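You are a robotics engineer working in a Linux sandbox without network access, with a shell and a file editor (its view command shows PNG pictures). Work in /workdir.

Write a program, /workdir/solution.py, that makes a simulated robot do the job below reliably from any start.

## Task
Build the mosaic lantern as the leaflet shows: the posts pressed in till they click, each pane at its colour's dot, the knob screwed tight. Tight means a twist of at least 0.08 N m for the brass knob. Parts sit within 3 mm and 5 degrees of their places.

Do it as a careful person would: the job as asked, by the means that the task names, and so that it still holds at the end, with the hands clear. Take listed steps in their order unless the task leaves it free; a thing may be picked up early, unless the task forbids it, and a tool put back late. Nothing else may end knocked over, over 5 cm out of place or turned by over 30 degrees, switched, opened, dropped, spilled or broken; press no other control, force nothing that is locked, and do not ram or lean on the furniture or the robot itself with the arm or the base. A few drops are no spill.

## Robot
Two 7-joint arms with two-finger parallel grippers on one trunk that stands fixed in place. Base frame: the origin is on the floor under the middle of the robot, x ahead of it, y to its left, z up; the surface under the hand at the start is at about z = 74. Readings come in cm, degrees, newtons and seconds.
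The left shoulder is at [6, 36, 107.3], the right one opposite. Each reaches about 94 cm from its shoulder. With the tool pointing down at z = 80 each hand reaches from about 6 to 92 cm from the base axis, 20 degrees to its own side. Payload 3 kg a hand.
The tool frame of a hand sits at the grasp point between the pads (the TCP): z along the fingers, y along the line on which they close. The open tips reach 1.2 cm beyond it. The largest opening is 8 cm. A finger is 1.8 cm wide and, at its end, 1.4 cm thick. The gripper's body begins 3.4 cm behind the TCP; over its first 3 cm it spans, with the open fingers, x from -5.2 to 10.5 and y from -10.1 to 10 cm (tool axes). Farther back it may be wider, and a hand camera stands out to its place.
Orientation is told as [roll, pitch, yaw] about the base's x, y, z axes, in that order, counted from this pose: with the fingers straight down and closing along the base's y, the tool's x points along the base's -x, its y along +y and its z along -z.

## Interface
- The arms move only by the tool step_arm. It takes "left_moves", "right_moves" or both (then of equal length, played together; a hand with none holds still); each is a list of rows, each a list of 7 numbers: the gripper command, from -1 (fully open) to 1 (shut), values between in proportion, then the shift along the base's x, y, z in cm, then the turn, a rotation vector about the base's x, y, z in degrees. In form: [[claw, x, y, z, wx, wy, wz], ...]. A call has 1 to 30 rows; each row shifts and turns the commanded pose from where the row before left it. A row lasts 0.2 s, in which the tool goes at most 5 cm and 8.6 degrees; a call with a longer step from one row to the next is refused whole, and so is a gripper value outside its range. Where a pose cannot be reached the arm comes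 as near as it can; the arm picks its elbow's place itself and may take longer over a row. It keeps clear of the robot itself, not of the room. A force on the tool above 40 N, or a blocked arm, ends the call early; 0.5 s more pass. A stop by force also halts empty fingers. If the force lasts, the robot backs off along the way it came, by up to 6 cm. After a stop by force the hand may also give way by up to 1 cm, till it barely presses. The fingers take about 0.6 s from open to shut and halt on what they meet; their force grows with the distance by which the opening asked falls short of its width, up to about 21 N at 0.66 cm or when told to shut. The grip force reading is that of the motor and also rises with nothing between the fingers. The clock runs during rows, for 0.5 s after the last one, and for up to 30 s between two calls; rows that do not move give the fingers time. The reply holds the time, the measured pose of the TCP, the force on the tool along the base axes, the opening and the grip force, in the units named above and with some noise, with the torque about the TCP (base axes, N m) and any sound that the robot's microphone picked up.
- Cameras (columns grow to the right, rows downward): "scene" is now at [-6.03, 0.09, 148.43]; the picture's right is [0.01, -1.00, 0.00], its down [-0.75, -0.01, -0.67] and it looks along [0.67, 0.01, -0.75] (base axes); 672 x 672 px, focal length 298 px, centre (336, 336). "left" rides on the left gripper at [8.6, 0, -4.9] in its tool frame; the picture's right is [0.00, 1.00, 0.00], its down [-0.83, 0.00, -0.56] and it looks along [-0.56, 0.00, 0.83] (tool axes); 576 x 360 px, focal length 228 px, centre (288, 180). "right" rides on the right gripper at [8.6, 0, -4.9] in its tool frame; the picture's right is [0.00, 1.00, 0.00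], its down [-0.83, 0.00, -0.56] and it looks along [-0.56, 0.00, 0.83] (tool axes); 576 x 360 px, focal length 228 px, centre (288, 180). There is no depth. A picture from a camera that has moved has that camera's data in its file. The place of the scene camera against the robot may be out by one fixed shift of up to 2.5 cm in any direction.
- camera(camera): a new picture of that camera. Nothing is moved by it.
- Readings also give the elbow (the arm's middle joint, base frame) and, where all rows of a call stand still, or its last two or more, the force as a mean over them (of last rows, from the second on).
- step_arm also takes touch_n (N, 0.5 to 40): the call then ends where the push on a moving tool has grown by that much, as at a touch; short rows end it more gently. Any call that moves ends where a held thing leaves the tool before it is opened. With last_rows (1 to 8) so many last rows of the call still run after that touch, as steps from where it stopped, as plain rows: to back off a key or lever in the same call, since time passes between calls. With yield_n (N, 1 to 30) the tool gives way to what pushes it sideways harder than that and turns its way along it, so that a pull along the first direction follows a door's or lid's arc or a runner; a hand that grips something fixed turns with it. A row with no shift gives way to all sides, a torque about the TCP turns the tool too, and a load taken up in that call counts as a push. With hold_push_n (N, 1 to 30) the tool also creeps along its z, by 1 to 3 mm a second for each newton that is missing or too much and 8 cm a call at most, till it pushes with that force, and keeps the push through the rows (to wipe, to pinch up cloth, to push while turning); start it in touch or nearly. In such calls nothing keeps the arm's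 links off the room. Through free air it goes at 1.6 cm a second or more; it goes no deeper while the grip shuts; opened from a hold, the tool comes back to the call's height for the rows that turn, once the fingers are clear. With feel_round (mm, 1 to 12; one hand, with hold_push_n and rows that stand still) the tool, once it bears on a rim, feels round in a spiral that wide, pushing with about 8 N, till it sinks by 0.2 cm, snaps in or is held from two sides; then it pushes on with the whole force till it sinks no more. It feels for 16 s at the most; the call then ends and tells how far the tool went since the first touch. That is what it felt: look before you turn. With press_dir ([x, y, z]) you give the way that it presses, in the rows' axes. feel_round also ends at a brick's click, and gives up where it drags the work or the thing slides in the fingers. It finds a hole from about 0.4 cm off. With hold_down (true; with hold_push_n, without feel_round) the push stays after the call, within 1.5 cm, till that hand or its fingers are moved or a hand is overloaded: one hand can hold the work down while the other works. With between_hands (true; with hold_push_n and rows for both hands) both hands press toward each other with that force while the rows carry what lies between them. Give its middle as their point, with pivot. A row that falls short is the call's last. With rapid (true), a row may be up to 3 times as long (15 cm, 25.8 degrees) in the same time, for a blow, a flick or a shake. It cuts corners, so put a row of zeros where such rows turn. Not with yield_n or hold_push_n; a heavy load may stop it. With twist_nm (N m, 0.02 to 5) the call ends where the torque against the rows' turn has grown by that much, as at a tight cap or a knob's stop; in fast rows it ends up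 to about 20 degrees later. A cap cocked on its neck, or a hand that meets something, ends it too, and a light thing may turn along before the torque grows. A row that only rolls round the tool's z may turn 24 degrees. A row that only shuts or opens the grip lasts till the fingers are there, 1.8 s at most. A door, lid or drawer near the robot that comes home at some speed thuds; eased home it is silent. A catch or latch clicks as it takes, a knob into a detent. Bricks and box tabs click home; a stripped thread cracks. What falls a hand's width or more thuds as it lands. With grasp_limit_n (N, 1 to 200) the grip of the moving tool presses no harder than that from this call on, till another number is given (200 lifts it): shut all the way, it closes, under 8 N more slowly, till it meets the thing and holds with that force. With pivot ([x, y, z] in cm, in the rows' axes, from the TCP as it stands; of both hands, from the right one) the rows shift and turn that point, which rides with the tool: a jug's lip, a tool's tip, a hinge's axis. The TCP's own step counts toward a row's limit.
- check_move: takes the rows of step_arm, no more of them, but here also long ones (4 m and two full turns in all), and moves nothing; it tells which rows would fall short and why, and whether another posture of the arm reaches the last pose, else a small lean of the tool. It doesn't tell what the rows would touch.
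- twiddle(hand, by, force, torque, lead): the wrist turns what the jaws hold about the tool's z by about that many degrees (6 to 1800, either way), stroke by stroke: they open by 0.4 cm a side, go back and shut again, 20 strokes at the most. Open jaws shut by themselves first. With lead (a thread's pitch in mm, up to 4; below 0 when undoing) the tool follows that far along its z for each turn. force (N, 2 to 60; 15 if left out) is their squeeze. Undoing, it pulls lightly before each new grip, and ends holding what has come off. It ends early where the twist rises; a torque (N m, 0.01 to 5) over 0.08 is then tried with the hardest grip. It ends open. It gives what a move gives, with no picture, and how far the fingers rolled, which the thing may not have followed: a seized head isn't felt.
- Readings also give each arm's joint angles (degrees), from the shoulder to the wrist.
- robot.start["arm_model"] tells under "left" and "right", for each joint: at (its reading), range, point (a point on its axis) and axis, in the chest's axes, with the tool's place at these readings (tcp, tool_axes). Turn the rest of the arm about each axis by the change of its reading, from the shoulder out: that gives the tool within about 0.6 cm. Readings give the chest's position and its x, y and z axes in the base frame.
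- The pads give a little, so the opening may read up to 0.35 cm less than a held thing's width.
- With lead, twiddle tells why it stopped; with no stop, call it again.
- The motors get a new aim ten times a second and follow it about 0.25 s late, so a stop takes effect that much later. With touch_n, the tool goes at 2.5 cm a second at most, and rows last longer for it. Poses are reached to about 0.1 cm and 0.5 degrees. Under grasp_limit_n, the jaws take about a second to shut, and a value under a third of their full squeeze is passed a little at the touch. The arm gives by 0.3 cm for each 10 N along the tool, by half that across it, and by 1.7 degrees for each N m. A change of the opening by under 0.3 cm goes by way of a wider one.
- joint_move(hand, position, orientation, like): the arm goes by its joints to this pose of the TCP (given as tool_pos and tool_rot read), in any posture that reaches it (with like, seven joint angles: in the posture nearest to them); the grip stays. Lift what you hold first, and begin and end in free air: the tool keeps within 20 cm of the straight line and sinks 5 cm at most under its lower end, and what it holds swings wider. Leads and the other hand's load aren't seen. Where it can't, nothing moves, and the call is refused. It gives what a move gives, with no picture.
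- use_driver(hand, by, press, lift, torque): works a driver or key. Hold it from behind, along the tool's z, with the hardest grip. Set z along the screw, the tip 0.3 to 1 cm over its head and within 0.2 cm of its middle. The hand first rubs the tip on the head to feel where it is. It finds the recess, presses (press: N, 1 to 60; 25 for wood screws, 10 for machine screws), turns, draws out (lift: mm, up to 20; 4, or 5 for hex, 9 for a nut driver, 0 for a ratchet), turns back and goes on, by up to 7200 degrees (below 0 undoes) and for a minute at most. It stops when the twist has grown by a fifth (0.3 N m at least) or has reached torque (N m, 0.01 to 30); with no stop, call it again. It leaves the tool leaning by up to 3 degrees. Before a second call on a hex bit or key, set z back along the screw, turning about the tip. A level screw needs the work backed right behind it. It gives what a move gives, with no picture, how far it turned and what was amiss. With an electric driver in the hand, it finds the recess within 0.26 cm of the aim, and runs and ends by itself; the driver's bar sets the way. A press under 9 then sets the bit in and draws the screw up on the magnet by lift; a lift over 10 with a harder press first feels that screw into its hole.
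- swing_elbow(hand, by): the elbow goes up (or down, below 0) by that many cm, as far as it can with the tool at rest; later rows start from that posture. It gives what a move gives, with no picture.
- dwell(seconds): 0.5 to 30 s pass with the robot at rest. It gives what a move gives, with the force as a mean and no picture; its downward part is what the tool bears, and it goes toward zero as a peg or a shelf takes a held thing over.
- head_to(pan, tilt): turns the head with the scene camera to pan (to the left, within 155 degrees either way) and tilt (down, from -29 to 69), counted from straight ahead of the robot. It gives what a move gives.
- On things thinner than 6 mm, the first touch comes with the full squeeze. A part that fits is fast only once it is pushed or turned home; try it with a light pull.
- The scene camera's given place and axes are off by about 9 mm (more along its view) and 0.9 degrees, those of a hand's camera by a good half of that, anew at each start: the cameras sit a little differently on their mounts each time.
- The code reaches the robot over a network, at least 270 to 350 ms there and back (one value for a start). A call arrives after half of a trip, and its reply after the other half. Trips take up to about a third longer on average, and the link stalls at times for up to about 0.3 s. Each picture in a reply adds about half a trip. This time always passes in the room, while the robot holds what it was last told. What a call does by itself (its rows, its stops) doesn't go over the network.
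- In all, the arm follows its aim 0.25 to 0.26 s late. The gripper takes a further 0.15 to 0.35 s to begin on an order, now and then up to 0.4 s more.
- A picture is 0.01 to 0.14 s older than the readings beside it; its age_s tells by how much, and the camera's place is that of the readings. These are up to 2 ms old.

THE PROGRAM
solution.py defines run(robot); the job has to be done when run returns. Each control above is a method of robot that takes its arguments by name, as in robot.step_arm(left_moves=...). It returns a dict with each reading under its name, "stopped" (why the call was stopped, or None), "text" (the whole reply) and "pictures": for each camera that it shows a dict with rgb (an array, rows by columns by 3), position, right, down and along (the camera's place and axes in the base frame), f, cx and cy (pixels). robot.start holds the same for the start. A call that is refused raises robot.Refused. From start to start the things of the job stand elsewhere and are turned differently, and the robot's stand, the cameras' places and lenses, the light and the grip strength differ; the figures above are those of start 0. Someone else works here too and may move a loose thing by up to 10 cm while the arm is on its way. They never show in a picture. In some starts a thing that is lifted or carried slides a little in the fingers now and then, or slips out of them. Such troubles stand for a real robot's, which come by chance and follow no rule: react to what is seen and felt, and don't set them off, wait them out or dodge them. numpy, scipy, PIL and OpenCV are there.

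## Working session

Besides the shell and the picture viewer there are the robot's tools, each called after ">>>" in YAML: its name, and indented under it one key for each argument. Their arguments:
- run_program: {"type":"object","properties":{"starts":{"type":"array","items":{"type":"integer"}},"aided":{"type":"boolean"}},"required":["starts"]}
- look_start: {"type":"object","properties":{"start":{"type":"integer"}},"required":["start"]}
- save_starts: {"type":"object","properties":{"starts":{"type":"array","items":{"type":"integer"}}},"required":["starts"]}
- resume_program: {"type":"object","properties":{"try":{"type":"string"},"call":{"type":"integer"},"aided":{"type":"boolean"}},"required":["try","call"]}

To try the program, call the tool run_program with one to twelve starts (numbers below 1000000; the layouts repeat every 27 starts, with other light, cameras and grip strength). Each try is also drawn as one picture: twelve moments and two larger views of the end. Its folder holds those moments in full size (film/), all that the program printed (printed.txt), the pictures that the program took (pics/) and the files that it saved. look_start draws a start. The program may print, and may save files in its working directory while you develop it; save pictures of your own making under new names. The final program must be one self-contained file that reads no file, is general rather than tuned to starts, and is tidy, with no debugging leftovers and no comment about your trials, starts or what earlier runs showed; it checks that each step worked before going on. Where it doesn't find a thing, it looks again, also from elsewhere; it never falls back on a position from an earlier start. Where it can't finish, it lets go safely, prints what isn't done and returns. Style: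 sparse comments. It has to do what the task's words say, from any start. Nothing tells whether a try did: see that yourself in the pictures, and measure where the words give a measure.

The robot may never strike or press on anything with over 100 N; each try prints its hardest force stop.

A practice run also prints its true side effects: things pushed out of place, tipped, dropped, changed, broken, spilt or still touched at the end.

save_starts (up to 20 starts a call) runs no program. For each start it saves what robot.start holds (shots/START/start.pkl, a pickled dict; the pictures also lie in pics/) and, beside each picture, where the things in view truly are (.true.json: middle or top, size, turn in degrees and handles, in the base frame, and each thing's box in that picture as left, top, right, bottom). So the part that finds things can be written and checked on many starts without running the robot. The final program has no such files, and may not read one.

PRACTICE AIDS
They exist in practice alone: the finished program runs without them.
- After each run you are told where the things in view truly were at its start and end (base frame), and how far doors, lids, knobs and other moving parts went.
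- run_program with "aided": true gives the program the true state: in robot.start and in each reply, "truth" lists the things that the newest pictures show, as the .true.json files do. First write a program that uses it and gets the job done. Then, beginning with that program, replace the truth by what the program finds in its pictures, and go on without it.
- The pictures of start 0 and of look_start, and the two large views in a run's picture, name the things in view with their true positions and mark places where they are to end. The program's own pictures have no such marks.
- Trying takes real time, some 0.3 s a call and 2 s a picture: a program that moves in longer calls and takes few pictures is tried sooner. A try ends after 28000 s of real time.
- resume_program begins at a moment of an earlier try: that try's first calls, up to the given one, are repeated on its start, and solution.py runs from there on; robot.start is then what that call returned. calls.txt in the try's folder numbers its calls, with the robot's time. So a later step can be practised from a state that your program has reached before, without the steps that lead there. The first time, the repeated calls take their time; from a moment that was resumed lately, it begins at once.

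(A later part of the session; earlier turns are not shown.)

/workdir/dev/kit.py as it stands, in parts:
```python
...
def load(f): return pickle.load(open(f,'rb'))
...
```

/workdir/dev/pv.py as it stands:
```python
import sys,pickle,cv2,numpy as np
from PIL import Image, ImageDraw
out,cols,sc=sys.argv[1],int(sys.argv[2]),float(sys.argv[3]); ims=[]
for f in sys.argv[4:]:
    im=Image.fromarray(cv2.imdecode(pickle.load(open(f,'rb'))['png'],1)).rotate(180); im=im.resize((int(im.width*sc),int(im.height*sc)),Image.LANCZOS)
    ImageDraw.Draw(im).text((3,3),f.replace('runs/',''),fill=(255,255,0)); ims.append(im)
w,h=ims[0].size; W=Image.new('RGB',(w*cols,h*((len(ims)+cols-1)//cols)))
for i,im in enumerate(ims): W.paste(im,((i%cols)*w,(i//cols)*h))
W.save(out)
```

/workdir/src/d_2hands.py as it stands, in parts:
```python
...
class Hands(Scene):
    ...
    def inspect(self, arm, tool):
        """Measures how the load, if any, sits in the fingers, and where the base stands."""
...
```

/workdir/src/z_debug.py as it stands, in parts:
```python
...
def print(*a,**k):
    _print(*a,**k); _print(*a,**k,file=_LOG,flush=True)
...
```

>>> run_program:
  starts: [24,25,26,27,28,29]
  aided: true

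```text
start 24: the program ran to its end; ended at 1560 s after 694 calls; force stops 1, the hardest at 40 N; side effects: none; picture: runs/035_start24/film.png
truly, at the start (base frame, cm): lantern base middle [66.0, -0.3, 74.9], turned 64.0 degrees; pillar candle middle [61.1, 16.9, 77.3], turned -131.0 degrees; lantern roof middle [74.3, -17.0, 77.2], turned -132.0 degrees; yellow mosaic pane middle [82.9, 35.4, 79.4], turned 0.0 degrees; green mosaic pane middle [82.9, 39.0, 79.4], turned 0.0 degrees; purple mosaic pane middle [82.9, 31.8, 79.4], turned 0.0 degrees; yellow mosaic pane middle [82.9, 24.6, 79.4], turned 0.0 degrees; green mosaic pane middle [82.9, 21.0, 79.4], turned 0.0 degrees; purple mosaic pane middle [82.9, 28.2, 79.4], turned 0.0 degrees; brass knob middle [58.2, -11.7, 75.3], turned 118.0 degrees; brass post middle [64.1, 30.1, 79.8], turned -78.0 degrees; brass post middle [65.2, 25.2, 79.8], turned -78.0 degrees; brass post middle [66.2, 20.3, 79.8], turned -78.0 degrees; brass post middle [69.0, 31.1, 79.8], turned -78.0 degrees; brass post middle [70.1, 26.3, 79.8], turned -78.0 degrees; brass post middle [71.1, 21.4, 79.8], turned -78.0 degrees
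truly, at the end (base frame, cm): lantern base middle [66.0, -0.3, 74.9], turned 64.0 degrees; pillar candle middle [66.0, -0.2, 77.9], turned -157.0 degrees; lantern roof middle [78.1, -18.0, 77.2], turned -120.0 degrees; yellow mosaic pane middle [66.3, -5.5, 79.6], turned 4.0 degrees; green mosaic pane middle [70.7, -2.5, 79.6], turned -116.0 degrees; purple mosaic pane middle [70.3, 2.7, 79.6], turned -56.0 degrees; yellow mosaic pane middle [65.6, 4.9, 79.6], turned 4.0 degrees; green mosaic pane middle [61.5, 2.0, 79.6], turned 64.0 degrees; purple mosaic pane middle [61.7, -3.1, 79.6], turned -56.0 degrees; brass knob middle [58.2, -11.7, 75.3], turned 118.0 degrees; brass post middle [69.4, -5.2, 79.9], turned -86.0 degrees; brass post middle [72.0, 0.1, 79.9], turned -116.0 degrees; brass post middle [63.4, -5.6, 79.9], turned -116.0 degrees; brass post middle [68.7, 5.1, 79.9], turned 139.0 degrees; brass post middle [60.0, -0.6, 79.9], turned -72.0 degrees; brass post middle [62.7, 4.7, 79.9], turned -116.0 degrees
st slipped out of the fingers
   located 286.5 post [79.8 14.9 74.6] lean 90 in None
   plan post 12.2 left put down slant 0 at [-0.8  0.   5. ]
   located 348.3 post [62.4 14.3 74.6] lean 90 in None
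   plan post 4.9 right hand over slant 0 at [-0.8 -0.   2. ]
   shown 397.8 post q0.80 [2.07 0.05 0.9 ] ERR [-0.06  0.   -0.12] tilt 0.2/0
   DROP 630.8 green pane row 9 from [82.6 39.1 85.4]
Trouble: the green pane slipped out of the fingers
   located 681.1 green pane [74.6 26.1 76. ] lean 90 in None
   plan green pane 11.2 left put down slant 10 at [0.  0.  6.5]
!!STOP 718.0 _play<put_down<rescue stopped in row 14 (left hand): the force on the tool passed its limit at 40 N (the readings are from after the stop); the commanded pose is now the me
   located 743.6 green pane [62.9 12.7 74.2] lean 90 in None
   plan green pane 5.3 right hand over slant 0 at [0.  1.1 2. ]
   shown 797.9 green pane q0.86 [1.98 0.03 1.07] ERR [ 0.    0.04 -0.01] tilt 3.0/177
   DROP 880.8 green pane row 9 from [82.8 21.1 85.2]
Trouble: the green pane slipped out of the fingers
   located 906.4 green pane [71.  12.3 74.2] lean 90 in None
   plan green pane 12.6 left put down slant 0 at [0.  1.1 5. ]
   located 968.9 green pane [62.1 14.  74.2] lean 90 in None
   plan green pane 5.3 right hand over slant 0 at [0.  1.1 2. ]
   shown 1021.5 green pane q0.86 [2.02 0.07 1.13] ERR [-0.02 -0.02  0.  ] tilt 2.2/2
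   search 1254.8 base True [66.  -0.3 74. ] ERR [-0.04  0.05  0.  ] tilt 0.0/0
   search 1273.8 base False [66.  -0.3 74. ] ERR [-0.04  0.05  0.  ] tilt 0.0/0
   search 1283.0 base True [66.2 -0.7 74. ] ERR [-0.43  0.24  0.  ] tilt 0.0/0
Trouble: the base cannot be measured
   DROP 1325.8 roof row 6 from [ 74.2 -17.   81.4]
Trouble: the roof slipped out of the fingers
   located 1374.6 roof [ 73.5 -11.9  76.6] lean 8 in None
   plan roof 2.3 right put down slant 8 at [-0.   0.   5.3]
   search 1443.0 base True [66.1 -0.7 74. ] ERR [-0.05  0.39  0.  ] tilt 0.0/0
   search 1461.6 base True [66.  -0.4 74. ] ERR [-0.05  0.07  0.  ] tilt 0.0/0
Trouble: the base cannot be measured
   search 1488.5 base True [66.1 -0.3 74. ] ERR [-0.08  0.02  0.  ] tilt 0.0/0
   search 1506.2 base True [66.2 -0.5 74. ] ERR [-0.16  0.22  0.  ] tilt 0.0/0
Trouble: the base cannot be measured
   search 1532.1 base True [66.3 -0.7 74. ] ERR [-0.26  0.43  0.  ] tilt 0.0/0
   search 1550.2 base True [66.2 -0.8 74. ] ERR [-0.18  0.47  0.  ] tilt 0.0/0
Trouble: the base cannot be measured
Not fitted: roof, knob

start 25: the program ran to its end; ended at 1353 s after 572 calls; force stops 0; side effects: none; picture: runs/035_start25/film.png
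truly, at the start (base frame, cm): lantern base middle [75.4, 6.8, 74.9], turned -91.0 degrees; pillar candle middle [60.4, -4.2, 77.3], turned 93.0 degrees; lantern roof middle [81.3, -13.0, 77.2], turned -112.0 degrees; yellow mosaic pane middle [82.9, 35.4, 79.4], turned 0.0 degrees; green mosaic pane middle [82.9, 39.0, 79.4], turned 0.0 degrees; purple mosaic pane middle [82.9, 31.8, 79.4], turned 0.0 degrees; yellow mosaic pane middle [82.9, 24.6, 79.4], turned 0.0 degrees; green mosaic pane middle [82.9, 21.0, 79.4], turned 0.0 degrees; purple mosaic pane middle [82.9, 28.2, 79.4], turned 0.0 degrees; brass knob middle [59.6, -13.6, 75.3], turned 142.0 degrees; brass post middle [58.3, 28.0, 79.8], turned -58.0 degrees; brass post middle [61.0, 23.8, 79.8], turned -58.0 degrees; brass post middle [63.7, 19.5, 79.8], turned -58.0 degrees; brass post middle [62.5, 30.7, 79.8], turned -58.0 degrees; brass post middle [65.2, 26.4, 79.8], turned -58.0 degrees; brass post middle [67.9, 22.2, 79.8], turned -58.0 degrees
truly, at the end (base frame, cm): lantern base middle [68.0, 4.1, 74.9], turned -93.0 degrees; pillar candle middle [67.9, 4.1, 77.9], turned 93.0 degrees; lantern roof middle [81.3, -13.0, 77.2], turned -112.0 degrees; yellow mosaic pane middle [70.3, -0.5, 79.6], turned 27.0 degrees; green mosaic pane middle [73.2, 3.9, 79.6], turned -93.0 degrees; purple mosaic pane middle [65.2, -0.3, 79.6], turned -33.0 degrees; yellow mosaic pane middle [65.6, 8.7, 79.6], turned 27.0 degrees; green mosaic pane middle [82.5, 12.5, 74.2], turned 52.0 degrees; purple mosaic pane middle [70.8, 8.5, 79.6], turned -33.0 degrees; brass knob middle [59.6, -13.6, 75.3], turned 142.0 degrees; brass post middle [73.0, 0.9, 79.9], turned -78.0 degrees; brass post middle [73.3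, 6.9, 79.9], turned -64.0 degrees; brass post middle [62.6, 1.4, 79.9], turned -92.0 degrees; brass post middle [67.7, -1.9, 79.9], turned -78.0 degrees; brass post middle [68.3, 10.1, 79.9], turned -48.0 degrees; brass post middle [62.9, 7.4, 79.9], turned 70.0 degrees
 [67.8 22.3 85.2]
Trouble: the post slipped out of the fingers
   located 339.4 post [72.2 14.2 74.6] lean 90 in None
   plan post 11.8 left put down slant 0 at [-0.8  0.   2. ]
   located 399.8 post [ 61.3 -20.4  74.6] lean 90 in None
   plan post 4.3 right hand over slant 0 at [-0.8  0.   2. ]
   shown 442.6 post q0.74 [ 2.23 -0.01  0.84] ERR [-0.02 -0.03 -0.07] tilt 1.0/0
   DROP 666.2 green pane row 6 from [83.  21.1 85.2]
Trouble: the green pane slipped out of the fingers
   located 715.7 green pane [82.6 12.5 74.2] lean 90 in None
   DROP 742.2 purple pane row 2 from [82.8 32.  85.2]
Trouble: the purple pane slipped out of the fingers
   located 761.2 green pane [82.5 12.5 74.2] lean 90 in None
   located 810.4 purple pane [83.6 34.3 76. ] lean 90 in None
   plan purple pane 14.6 left put down slant 0 at [ 0.  -1.1  5. ]
   located 876.3 green pane [82.6 12.5 74.2] lean 90 in None
   located 903.7 purple pane [ 66.1 -12.   74.6] lean 88 in None
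   located 968.5 green pane [82.6 12.5 74.2] lean 90 in None
   located 995.5 purple pane [ 66.1 -12.   74.6] lean 89 in None
   plan green pane None
Trouble: no hand can get at the fallen green pane
   located 1021.0 green pane [82.6 12.5 74.2] lean 90 in None
   located 1045.4 purple pane [ 66.  -12.   74.4] lean 89 in None
   plan green pane None
Trouble: no hand can get at the fallen green pane
   located 1070.8 green pane [82.6 12.5 74.2] lean 90 in None
   located 1098.0 purple pane [ 66.  -12.   74.2] lean 90 in None
   plan purple pane 5.4 right hand over slant 0 at [0.  1.1 2. ]
   shown 1139.2 purple pane q0.87 [ 2.09 -0.01  1.08] ERR [ 0.01 -0.09 -0.  ] tilt 1.1/1
   located 1207.6 green pane [82.6 12.5 74.2] lean 90 in None
   plan green pane None
Trouble: no hand can get at the fallen green pane
   located 1234.1 green pane [82.6 12.5 74.2] lean 90 in None
   plan green pane None
Trouble: no hand can get at the fallen green pane
   located 1260.0 green pane [82.6 12.5 74.2] lean 90 in None
   plan green pane None
Trouble: no hand can get at the fallen green pane
   located 1286.3 green pane [82.6 12.5 74.2] lean 90 in None
   plan green pane None
Trouble: no hand can get at the fallen green pane
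   located 1312.8 green pane [82.6 12.5 74.2] lean 90 in None
   plan green pane None
Trouble: no hand can get at the fallen green pane
   located 1339.5 green pane [82.6 12.5 74.2] lean 90 in None
   plan green pane None
Trouble: no hand can get at the fallen green pane
Not fitted: green pane, roof, knob

start 26: the program ran to its end; ended at 1209 s after 530 calls; force stops 0; side effects: none; picture: runs/035_start26/film.png
truly, at the start (base frame, cm): lantern base middle [76.4, -5.5, 74.9], turned -93.0 degrees; pillar candle middle [59.2, -9.9, 77.3], turned -79.0 degrees; lantern roof middle [77.4, -28.7, 77.2], turned -103.0 degrees; yellow mosaic pane middle [82.9, 21.3, 79.4], turned 0.0 degrees; green mosaic pane middle [82.9, 24.9, 79.4], turned 0.0 degrees; purple mosaic pane middle [82.9, 17.7, 79.4], turned 0.0 degrees; yellow mosaic pane middle [82.9, 10.5, 79.4], turned 0.0 degrees; green mosaic pane middle [82.9, 6.9, 79.4], turned 0.0 degrees; purple mosaic pane middle [82.9, 14.1, 79.4], turned 0.0 degrees; brass knob middle [59.5, -26.9, 75.3], turned 142.0 degrees; brass post middle [60.9, 15.2, 79.8], turned -68.0 degrees; brass post middle [62.8, 10.6, 79.8], turned -68.0 degrees; brass post middle [64.6, 5.9, 79.8], turned -68.0 degrees; brass post middle [65.6, 17.1, 79.8], turned -68.0 degrees; brass post middle [67.4, 12.4, 79.8], turned -68.0 degrees; brass post middle [69.3, 7.8, 79.8], turned -68.0 degrees
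truly, at the end (base frame, cm): lantern base middle [61.7, -6.2, 74.9], turned -97.0 degrees; pillar candle middle [61.6, -6.2, 77.9], turned -70.0 degrees; lantern roof middle [77.4, -28.7, 77.2], turned -103.0 degrees; yellow mosaic pane middle [63.7, -11.0, 79.6], turned 22.0 degrees; green mosaic pane middle [66.8, -6.8, 79.6], turned -98.0 degrees; purple mosaic pane middle [75.6, 0.1, 74.2], turned -90.0 degrees; yellow mosaic pane middle [59.6, -1.4, 79.6], turned 23.0 degrees; green mosaic pane middle [56.5, -5.5, 79.6], turned -98.0 degrees; purple mosaic pane middle [82.9, 14.4, 79.4], turned 0.0 degrees; brass knob middle [59.5, -26.9, 75.3], turned 142.0 degrees; brass post middle [66.4, -9.9, 79.9], turned -82.0 degrees; brass post middle [60.9, -12.2, 79.9], turned -68.0 degrees; brass post middle [62.4, -0.3, 79.9], turned -66.0 degrees; brass post middle [67.2, -3.9, 79.9], turned -112.0 degrees; brass post middle [56.1, -8.6, 79.9], turned -110.0 degrees; brass post middle [56.9, -2.6, 79.9], turned -82.0 degrees
   DROP 92.5 candle row 10 from [ 59.1 -10.   80. ]
Trouble: the candle slipped out of the fingers
   located 117.0 candle [ 68.2 -13.3  76.5] lean 0 in None
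   DROP 292.4 post row 4 from [67.5 12.4 85.2]
Trouble: the post slipped out of the fingers
   located 337.9 post [67.4 11.7 81. ] lean 0 in None
   plan post 1.0 left keep slant 0 at [0. 0. 8.]
   shown 379.0 post q0.71 [0.01 0.08 8.15] ERR [ 0.04  0.04 -0.09] tilt 0.4/0
   DROP 491.2 yellow pane row 7 from [82.8 21.4 85.2]
Trouble: the yellow pane slipped out of the fingers
   located 512.8 yellow pane [76.3  8.8 74.2] lean 90 in None
   plan yellow pane 14.3 left put down slant 0 at [0.  1.1 9.9]
   located 615.0 yellow pane [ 64.2 -22.5  74.2] lean 90 in None
   plan yellow pane 5.7 right hand over slant 0 at [-0.   1.1  2. ]
   shown 664.0 yellow pane q0.73 [2.1  0.06 1.02] ERR [-0.13  0.1  -0.12] tilt 1.1/179
   held 696.0 yellow pane True q0.80 [0.   0.06 0.43] ERR [0.16 0.05 0.25] tilt 0.4/179
   DROP 871.0 purple pane row 7 from [82.8 18.  85.2]
Trouble: the purple pane slipped out of the fingers
   located 893.8 purple pane [73.   4.  74.2] lean 90 in None
   plan purple pane 12.3 left put down slant 0 at [-0.  -1.1  6.5]
   located 956.5 purple pane [74.2 21.6 74.2] lean 90 in None
   plan purple pane 12.1 left put down slant 0 at [0.  1.1 5. ]
   located 1022.2 purple pane [74.1 -0.1 74.2] lean 90 in None
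   plan purple pane 13.4 left put down slant 0 at [0.  1.1 5. ]
   located 1087.7 purple pane [74.2  0.2 74.2] lean 90 in None
   plan purple pane 13.5 left put down slant 0 at [0.  1.1 5. ]
   located 1150.6 purple pane [74.   0.1 74.2] lean 90 in None
   plan purple pane 13.5 left put down slant 0 at [-0.   1.1  3.5]
Not fitted: purple pane, purple pane, roof, knob

start 27: the program ran to its end; ended at 895 s after 401 calls; force stops 0; side effects: wl pane purple is still touched; picture: runs/035_start27/film.png
truly, at the start (base frame, cm): lantern base middle [74.0, -8.1, 74.9], turned -100.0 degrees; pillar candle middle [64.9, -31.8, 77.3], turned 14.0 degrees; lantern roof middle [79.4, -25.4, 77.2], turned -90.0 degrees; yellow mosaic pane middle [82.9, 21.3, 79.4], turned 0.0 degrees; green mosaic pane middle [82.9, 24.9, 79.4], turned 0.0 degrees; purple mosaic pane middle [82.9, 17.7, 79.4], turned 0.0 degrees; yellow mosaic pane middle [82.9, 10.5, 79.4], turned 0.0 degrees; green mosaic pane middle [82.9, 6.9, 79.4], turned 0.0 degrees; purple mosaic pane middle [82.9, 14.1, 79.4], turned 0.0 degrees; brass knob middle [62.4, -15.0, 75.3], turned 48.0 degrees; brass post middle [63.8, 21.9, 79.8], turned -54.0 degrees; brass post middle [66.7, 17.9, 79.8], turned -54.0 degrees; brass post middle [69.6, 13.8, 79.8], turned -54.0 degrees; brass post middle [67.8, 24.8, 79.8], turned -54.0 degrees; brass post middle [70.7, 20.8, 79.8], turned -54.0 degrees; brass post middle [73.7, 16.7, 79.8], turned -54.0 degrees
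truly, at the end (base frame, cm): lantern base middle [66.3, -0.2, 74.9], turned -104.0 degrees; pillar candle middle [66.2, -0.1, 77.9], turned 20.0 degrees; lantern roof middle [79.4, -25.4, 77.2], turned -90.0 degrees; yellow mosaic pane middle [67.7, -5.2, 79.6], turned 17.0 degrees; green mosaic pane middle [73.0, 10.3, 75.3], turned -123.0 degrees; purple mosaic pane middle [49.6, 41.9, 103.8], turned -90.0 degrees; yellow mosaic pane middle [64.8, 4.7, 79.6], turned 16.0 degrees; green mosaic pane middle [71.3, -1.4, 79.6], turned -104.0 degrees; purple mosaic pane middle [83.0, 13.9, 79.4], turned 0.0 degrees; brass knob middle [62.4, -15.0, 75.3], turned 48.0 degrees; brass post middle [70.6, -4.4, 79.9], turned -74.0 degrees; brass post middle [64.8, -6.1, 79.9], turned -73.0 degrees; brass post middle [60.5, -1.9, 79.9], turned -85.0 degrees; brass post middle [72.0, 1.5, 79.9], turned -58.0 degrees; brass post middle [67.7, 5.6, 79.9], turned -59.0 degrees; brass post middle [61.9, 3.9, 79.9], turned 57.0 degrees
   DROP 88.9 candle row 5 from [ 64.9 -31.8  80.1]
Trouble: the candle slipped out of the fingers
   located 134.7 candle [ 64.8 -31.5  76.5] lean 0 in None
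   held 356.2 post True q0.67 [ 0.    0.   -1.14] ERR [-0.09 -0.04 -0.12] tilt 0.1/0
   DROP 384.0 post row 12 from [73.6 16.8 85. ]
Trouble: the post slipped out of the fingers
   located 411.0 post [53.6 -4.6 74.6] lean 90 in None
   plan post 11.3 right put down slant 0 at [-0.8  0.   5. ]
   located 474.7 post [ 64.1 -26.2  74.6] lean 90 in None
   plan post 4.8 right hand over slant 0 at [-0.8  0.   2. ]
   shown 522.3 post q0.72 [2.34 0.01 0.83] ERR [ 0.04 -0.04 -0.2 ] tilt 0.5/0
   held 639.9 yellow pane True q0.83 [ 0.   -0.02 -1.63] ERR [0.02 0.01 0.07] tilt 0.1/0
   DROP 679.3 green pane row 10 from [83.  25.  85.5]
Trouble: the green pane slipped out of the fingers
   located 704.0 green pane [73.1 10.3 75.3] lean 78 in None
   located 770.7 green pane [73.1 10.3 75.3] lean 78 in None
   DROP 802.9 purple pane row 3 from [82.8 17.9 85.2]
Trouble: the purple pane slipped out of the fingers
   located 825.2 purple pane [77.1 18.1 76. ] lean 90 in None
   located 849.6 green pane [73.  10.4 75.3] lean 77 in None
   plan purple pane 11.0 left put down slant 0 at [0.  0.  3.5]
Trouble: there is no room to put the purple pane down
Trouble: there is no room to put the purple pane down
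Trouble: there is no room to put the purple pane down
Trouble: there is no room to put the purple pane down
Trouble: there is no room to put the purple pane down
Not fitted: purple pane, purple pane, green pane, roof, knob

start 28: the program ran to its end; ended at 1481 s after 666 calls; force stops 0; side effects: none; picture: runs/035_start28/film.png
truly, at the start (base frame, cm): lantern base middle [76.9, -1.7, 74.9], turned -84.0 degrees; pillar candle middle [69.2, -27.8, 77.3], turned 46.0 degrees; lantern roof middle [79.4, -18.4, 77.2], turned -90.0 degrees; yellow mosaic pane middle [82.9, 28.4, 79.4], turned 0.0 degrees; green mosaic pane middle [82.9, 32.0, 79.4], turned 0.0 degrees; purple mosaic pane middle [82.9, 24.8, 79.4], turned 0.0 degrees; yellow mosaic pane middle [82.9, 17.6, 79.4], turned 0.0 degrees; green mosaic pane middle [82.9, 14.0, 79.4], turned 0.0 degrees; purple mosaic pane middle [82.9, 21.2, 79.4], turned 0.0 degrees; brass knob middle [72.4, -32.9, 75.3], turned 115.0 degrees; brass post middle [67.7, 23.1, 79.8], turned -113.0 degrees; brass post middle [65.7, 18.5, 79.8], turned -113.0 degrees; brass post middle [63.7, 13.9, 79.8], turned -113.0 degrees; brass post middle [72.3, 21.1, 79.8], turned -113.0 degrees; brass post middle [70.3, 16.5, 79.8], turned -113.0 degrees; brass post middle [68.3, 11.9, 79.8], turned -113.0 degrees
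truly, at the end (base frame, cm): lantern base middle [68.1, -1.3, 74.9], turned -87.0 degrees; pillar candle middle [68.0, -1.2, 77.9], turned 82.0 degrees; lantern roof middle [79.4, -18.4, 77.2], turned -90.0 degrees; yellow mosaic pane middle [77.2, 1.4, 74.5], turned -2.0 degrees; green mosaic pane middle [73.3, -1.0, 79.6], turned -87.0 degrees; purple mosaic pane middle [82.9, 24.7, 79.4], turned 0.0 degrees; yellow mosaic pane middle [70.8, -5.7, 79.6], turned 33.0 degrees; green mosaic pane middle [70.4, 30.0, 74.2], turned 90.0 degrees; purple mosaic pane middle [82.9, 21.3, 79.4], turned 0.0 degrees; brass knob middle [72.4, -32.9, 75.3], turned 115.0 degrees; brass post middle [73.1, 2.0, 79.9], turned -145.0 degrees; brass post middle [65.5, -5.0, 76.3], turned -129.0 degrees; brass post middle [73.4, -4.0, 79.9], turned -118.0 degrees; brass post middle [62.7, 1.5, 79.9], turned -117.0 degrees; brass post middle [67.8, 4.7, 79.9], turned -103.0 degrees; brass post middle [63.0, -4.5, 79.9], turned -103.0 degrees
   held 188.1 post True q0.74 [ 0.   -0.02 -1.1 ] ERR [-0.1   0.01  1.69] tilt 0.1/0
   DROP 321.6 post row 4 from [67.6 23.2 85.2]
Trouble: the post slipped out of the fingers
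   located 368.5 post [67.7 23.1 79.9] lean 0 in holder
   shown 457.8 post q0.74 [-0.1   0.09  8.03] ERR [ 0.12  0.1  -0.14] tilt 0.6/1
   DROP 572.2 yellow pane row 11 from [83.  28.4 85.2]
Trouble: the yellow pane slipped out of the fingers
   located 599.6 yellow pane [77.2  1.4 74.2] lean 90 in None
   shown 672.2 yellow pane q0.55 [1.48 0.14 8.3 ] ERR [-0.    0.15 -0.05] tilt 0.8/0
   located 732.2 yellow pane [77.2  1.2 74.2] lean 90 in None
   located 805.8 yellow pane [77.6  1.4 75.5] lean 91 in None
   DROP 832.0 green pane row 8 from [83.1 14.2 85.4]
Trouble: the green pane slipped out of the fingers
   located 881.9 green pane [73.5  9.6 74.2] lean 90 in None
   located 970.9 yellow pane [77.4  1.2 75. ] lean 90 in None
   plan green pane 13.2 left put down slant 0 at [-0.   1.1  2. ]
   located 1032.2 green pane [67.  29.9 74.2] lean 90 in None
   located 1057.9 yellow pane [77.7  1.4 75.9] lean 89 in None
   plan green pane 12.1 left put down slant 0 at [ 0.  -1.1  2. ]
!!STOP 1082.8 _play<draw_out<rescue stopped in row 4 (left hand): the held thing left the tool; the commanded pose is now the measured one
Trouble: the green pane slipped out of the fingers
   located 1102.4 green pane [66.8 29.8 74.2] lean 90 in None
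   located 1128.9 yellow pane [77.7  1.4 75.6] lean 90 in None
   plan green pane 12.0 left put down slant 0 at [0.  1.1 2. ]
   located 1190.1 green pane [67.2 30.  74.2] lean 90 in None
   located 1281.5 yellow pane [77.7  1.3 75.6] lean 89 in None
   plan green pane 12.0 left put down slant 0 at [0.  1.1 2. ]
   located 1343.7 green pane [69.1 30.  74.2] lean 90 in None
   located 1434.1 yellow pane [77.6  1.4 75.4] lean 91 in None
   plan green pane 11.9 left put down slant 0 at [0.  1.1 3.5]
Not fitted: green pane, purple pane, purple pane, yellow pane, roof, knob

start 29: the program ran to its end; ended at 1218 s after 536 calls; force stops 0; side effects: none; picture: runs/035_start29/film.png
truly, at the start (base frame, cm): lantern base middle [75.9, 0.8, 74.9], turned -91.0 degrees; pillar candle middle [58.8, -12.2, 77.3], turned 75.0 degrees; lantern roof middle [74.3, -25.9, 77.2], turned -50.0 degrees; yellow mosaic pane middle [82.9, 28.4, 79.4], turned 0.0 degrees; green mosaic pane middle [82.9, 32.0, 79.4], turned 0.0 degrees; purple mosaic pane middle [82.9, 24.8, 79.4], turned 0.0 degrees; yellow mosaic pane middle [82.9, 17.6, 79.4], turned 0.0 degrees; green mosaic pane middle [82.9, 14.0, 79.4], turned 0.0 degrees; purple mosaic pane middle [82.9, 21.2, 79.4], turned 0.0 degrees; brass knob middle [60.7, -19.2, 75.3], turned 28.0 degrees; brass post middle [62.2, 29.2, 79.8], turned -83.0 degrees; brass post middle [62.8, 24.3, 79.8], turned -83.0 degrees; brass post middle [63.4, 19.3, 79.8], turned -83.0 degrees; brass post middle [67.1, 29.9, 79.8], turned -83.0 degrees; brass post middle [67.8, 24.9, 79.8], turned -83.0 degrees; brass post middle [68.4, 20.0, 79.8], turned -83.0 degrees
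truly, at the end (base frame, cm): lantern base middle [68.4, 3.4, 74.9], turned -93.0 degrees; pillar candle middle [68.3, 3.4, 77.9], turned 75.0 degrees; lantern roof middle [74.3, -25.9, 77.2], turned -50.0 degrees; yellow mosaic pane middle [70.7, -1.2, 79.6], turned 27.0 degrees; green mosaic pane middle [73.6, 3.2, 79.6], turned 87.0 degrees; purple mosaic pane middle [71.2, 7.9, 79.6], turned -33.0 degrees; yellow mosaic pane middle [66.0, 8.1, 79.6], turned 27.0 degrees; green mosaic pane middle [71.6, 12.7, 74.2], turned -106.0 degrees; purple mosaic pane middle [65.6, -1.0, 79.6], turned -33.0 degrees; brass knob middle [60.7, -19.2, 75.3], turned 28.0 degrees; brass post middle [73.4, 0.2, 79.9], turned -78.0 degrees; brass post middle [73.7, 6.2, 79.9], turned 71.0 degrees; brass post middle [68.1, -2.5, 79.9], turned -108.0 degrees; brass post middle [68.7, 9.4, 79.9], turned -78.0 degrees; brass post middle [63.1, 0.7, 79.9], turned -108.0 degrees; brass post middle [63.4, 6.7, 79.9], turned -92.0 degrees
   DROP 189.3 post row 5 from [62.8 24.3 85.2]
Trouble: the post slipped out of the fingers
   located 236.2 post [66.  17.3 76.2] lean 109 in None
   plan post 14.5 left put down slant 29 at [-1.1  0.   5.2]
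   located 304.2 post [ 62.2 -10.3  74.6] lean 90 in None
   plan post 4.4 right hand over slant 0 at [-0.8 -0.   2. ]
   shown 346.4 post q0.79 [ 2.23 -0.09  0.9 ] ERR [ 0.07 -0.04 -0.23] tilt 0.5/0
   DROP 650.0 green pane row 10 from [83.  32.2 85.3]
Trouble: the green pane slipped out of the fingers
   located 700.5 green pane [71.9 16.3 74.2] lean 90 in None
   plan green pane 12.9 left put down slant 0 at [0.  1.1 3.5]
   located 774.1 green pane [ 63.7 -12.1  74.2] lean 90 in None
   plan green pane 4.8 right hand over slant 0 at [-0.   1.1  2. ]
   shown 821.1 green pane q0.85 [2.07 0.02 1.18] ERR [ 0.05 -0.03  0.01] tilt 0.3/0
   DROP 899.3 green pane row 6 from [83.  14.1 85.3]
Trouble: the green pane slipped out of the fingers
   located 922.5 green pane [71.7 12.8 74.2] lean 90 in None
   located 994.2 green pane [71.7 12.8 74.2] lean 90 in None
   located 1070.4 green pane [71.7 12.8 74.2] lean 90 in None
   plan green pane None
Trouble: no hand can get at the fallen green pane
   located 1097.4 green pane [71.7 12.8 74.2] lean 90 in None
   plan green pane None
Trouble: no hand can get at the fallen green pane
   located 1124.5 green pane [71.7 12.8 74.2] lean 90 in None
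   plan green pane None
Trouble: no hand can get at the fallen green pane
   located 1151.6 green pane [71.6 12.8 74.2] lean 90 in None
   plan green pane None
Trouble: no hand can get at the fallen green pane
   located 1177.5 green pane [71.7 12.8 74.2] lean 90 in None
   plan green pane None
Trouble: no hand can get at the fallen green pane
   located 1204.7 green pane [71.7 12.7 74.2] lean 90 in None
   plan green pane None
Trouble: no hand can get at the fallen green pane
Not fitted: green pane, roof, knob
```

```bash
cd /workdir
grep -n "^1[89][0-9]\.[0-9] \|^2[0-3][0-9]\.[0-9] \|held 1[89]\|held 2[0-3]\|enter 1[89]\|enter 2[0-3]" runs/035_start28/log.txt | cut -c1-215 | sed 's/_play<//; s/ j4 .* j7 [-0-9.]*//; s/ T\[[^]]*\]//; s/ M\[[^]]*\]//' | sed -n '8,42p'; grep -c snap runs/035_start28/log.txt; grep "snap\|heard" runs/035_start28/log.txt | cut -c1-90 | head -12
```

```text
118:194.6 l enter<_enter<insert p[66.64, -5.93, 85.39] r[-0.6, -0.1, -26.6] F[-3.3, 1.9, 3.4] M w1.04 heard: snap
119:195.8 l settle<enter<_enter p[66.59, -5.96, 85.39] r[-0.6, -0.3, -26.6] F[-1.7, -0.5, 3.8] M w1.04 
120:197.1 l settle<enter<_enter p[66.57, -5.95, 85.42] r[-0.7, -0.5, -26.6] F[0.7, -2.5, 7.1] M w1.04 
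121:198.3 l settle<enter<_enter p[66.56, -5.95, 85.42] r[-0.7, -0.5, -26.6] F[0.6, -3.7, 8.5] M w1.04 
122:199.6 l settle<enter<_enter p[66.55, -5.93, 85.42] r[-0.8, -0.7, -26.6] F[2.0, -4.9, 9.3] M w1.04 
123:200.8 l settle<enter<_enter p[66.54, -5.94, 85.37] r[-0.2, -0.5, -26.7] F[1.8, -4.0, 12.4] M w1.04 
124:202.1 l settle<enter<_enter p[66.49, -5.89, 85.24] r[-0.2, -0.5, -26.7] F[2.2, -3.9, 12.4] M w1.04 
125:205.2 l enter<_enter<insert p[66.49, -5.9, 84.33] r[-0.1, -0.6, -26.7] F[-0.2, -0.6, 0.8] M w1.04 stopped in row 11 (left hand): TOUCH
126:207.4 l enter<_enter<insert p[66.5, -5.92, 84.33] r[-0.1, -0.6, -26.7] F[-0.7, 0.2, 0.5] M w1.04 stopped in row 7 (left hand): TOUCH
127:209.6 l enter<_enter<insert p[66.47, -5.92, 84.33] r[-0.1, -0.7, -26.7] F[-0.1, 0.4, -0.2] M w1.04 stopped in row 7 (left hand): TOUCH
128:   enter 209.6 post False [-0.06  0.02  0.6 ]
129:211.0 l insert<fit_post p[66.47, -5.9, 84.71] r[-0.4, -0.7, -26.7] F[0.0, 0.4, -5.3] w1.04 
130:212.5 l enter<_enter<insert p[66.61, -5.94, 85.28] r[-0.5, -0.1, -26.6] F[0.7, 0.0, -5.8] M w1.04 
131:213.7 l settle<enter<_enter p[66.64, -5.81, 85.3] r[-0.4, 0.0, -26.6] F[0.2, -1.2, -4.5] M w1.04 
132:217.4 l enter<_enter<insert p[66.63, -5.83, 84.36] r[-0.2, 0.0, -26.7] F[0.2, -2.4, -0.3] M w1.03 stopped in row 15 (left hand): TOUCH
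133:219.7 l enter<_enter<insert p[66.63, -5.84, 84.35] r[-0.1, 0.0, -26.7] F[-0.9, -0.5, 1.1] M w1.03 stopped in row 7 (left hand): TOUCH
134:222.0 l enter<_enter<insert p[66.63, -5.83, 84.35] r[-0.1, 0.0, -26.7] F[-1.3, -2.9, -0.4] M w1.03 stopped in row 8 (left hand): TOUCH
135:   enter 222.0 post False [0.05 0.   0.62]
136:223.5 l insert<fit_post p[66.62, -5.68, 84.78] r[-0.4, 0.0, -26.6] F[0.0, 0.8, -5.6] w1.03 
137:224.9 l enter<_enter<insert p[66.45, -6.04, 85.17] r[-0.4, 0.0, -26.6] F[0.3, -1.3, -5.0] M w1.04 
138:228.5 l enter<_enter<insert p[66.48, -6.23, 84.36] r[-0.2, 0.0, -26.7] F[0.1, -1.7, -1.4] M w1.03 stopped in row 14 (left hand): TOUCH
139:230.9 l enter<_enter<insert p[66.48, -6.23, 84.35] r[-0.1, 0.0, -26.7] F[0.0, -2.6, 0.0] M w1.03 stopped in row 7 (left hand): TOUCH
140:233.1 l enter<_enter<insert p[66.48, -6.22, 84.35] r[-0.1, 0.0, -26.7] F[-0.9, -2.1, 0.3] M w1.03 stopped in row 7 (left hand): TOUCH
141:   enter 233.1 post False [ 0.   -0.18  0.62]
142:234.5 l insert<fit_post p[66.56, -6.04, 84.67] r[-0.4, 0.0, -26.6] F[-0.1, 0.3, -5.5] w1.03 
143:235.9 l enter<_enter<insert p[66.37, -5.93, 85.4] r[0.2, -0.3, -26.6] F[-0.2, -0.6, -4.5] M w1.05 
144:237.3 l settle<enter<_enter p[66.32, -5.94, 85.4] r[0.2, -0.2, -26.6] F[0.8, -1.2, -3.5] M w1.04 
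145:238.5 l settle<enter<_enter p[66.27, -5.93, 85.32] r[0.3, -0.1, -26.7] F[1.4, -2.3, -1.3] M w1.04 
146:239.7 l settle<enter<_enter p[66.34, -5.82, 85.23] r[-0.2, 0.1, -26.8] F[1.4, -2.8, -1.5] M w1.04 
6
167.2 l _play<enter<_enter<insert p[71.53, -2.66, 82.66] r[0.1, -0.2, -27.4] F[-2.4, 0.5, 
194.6 l _play<enter<_enter<insert p[66.64, -5.93, 85.39] r[-0.6, -0.1, -26.6] F[-3.3, 1.9,
272.4 l _play<travel<views_from<inspect p[66.19, -4.39, 98.04] r[0.1, -0.2, -26.7] F[0.1, 
405.3 l _play<enter<_enter<insert p[73.13, 1.94, 82.71] r[0.0, -0.4, -42.8] F[-1.4, -0.1, 
477.8 l _play<enter<_enter<insert p[62.97, -4.47, 82.6] r[0.5, 0.0, -58.1] F[-0.3, 0.1, 0.
516.0 l _play<enter<_enter<insert p[67.79, 4.73, 82.65] r[-0.1, -0.1, -42.8] F[0.0, 0.1, -
547.5 l _play<enter<_enter<insert p[62.79, 1.48, 82.65] r[0.1, 0.1, -27.9] F[-0.2, -0.4, -
```

```bash
cd /workdir; grep -n "dots 12[0-9][0-9]\|PIC 1[0-2][0-9] insp" runs/035_start24/log.txt | head -14 | cut -c1-150; python dev/pv.py /tmp/a.png 2 1 $(python - <<'EOF'
import glob,pickle
fs=[f for f in sorted(glob.glob('/workdir/runs/035_start24/v*inspect.pkl')) if pickle.load(open(f,'rb'))['t']>1225][:3]
g=[f for f in sorted(glob.glob('/workdir/runs/035_start28/v*inspect.pkl')) if abs(pickle.load(open(f,'rb'))['t']-188.1)<1]
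print(*[f.replace('/workdir/','') for f in fs+g])
EOF
)
```

```text
687:   dots 1205.6 True [66.022 -0.259 74.   ] 33.6 ERR [ 0.05 -0.    0.  ] tilt 0.0/0
703:   dots 1221.0 True [66.005 -0.267 74.   ] 33.51 ERR [0.03 0.01 0.  ] tilt 0.0/0
719:   dots 1236.7 True [66.003 -0.276 74.   ] 33.66 ERR [0.02 0.01 0.  ] tilt 0.0/0
728:   PIC 103 inspect
729:   dots 1244.6 False [66.003 -0.276 74.   ] 33.66 ERR [-0.   -0.02  0.  ] tilt 0.0/0
731:   PIC 104 inspect
732:   dots 1246.8 False [66.003 -0.276 74.   ] 33.66 ERR [-0.   -0.02  0.  ] tilt 0.0/0
734:   PIC 105 inspect
735:   dots 1249.2 False [66.003 -0.276 74.   ] 33.66 ERR [-0.   -0.02  0.  ] tilt 0.0/0
743:   PIC 108 inspect
744:   dots 1263.7 False [66.036 -0.348 74.   ] 33.66 ERR [-0.04  0.05  0.  ] tilt 0.0/0
746:   PIC 109 inspect
747:   dots 1265.8 False [66.036 -0.348 74.   ] 33.66 ERR [-0.04  0.05  0.  ] tilt 0.0/0
749:   PIC 110 inspect
```

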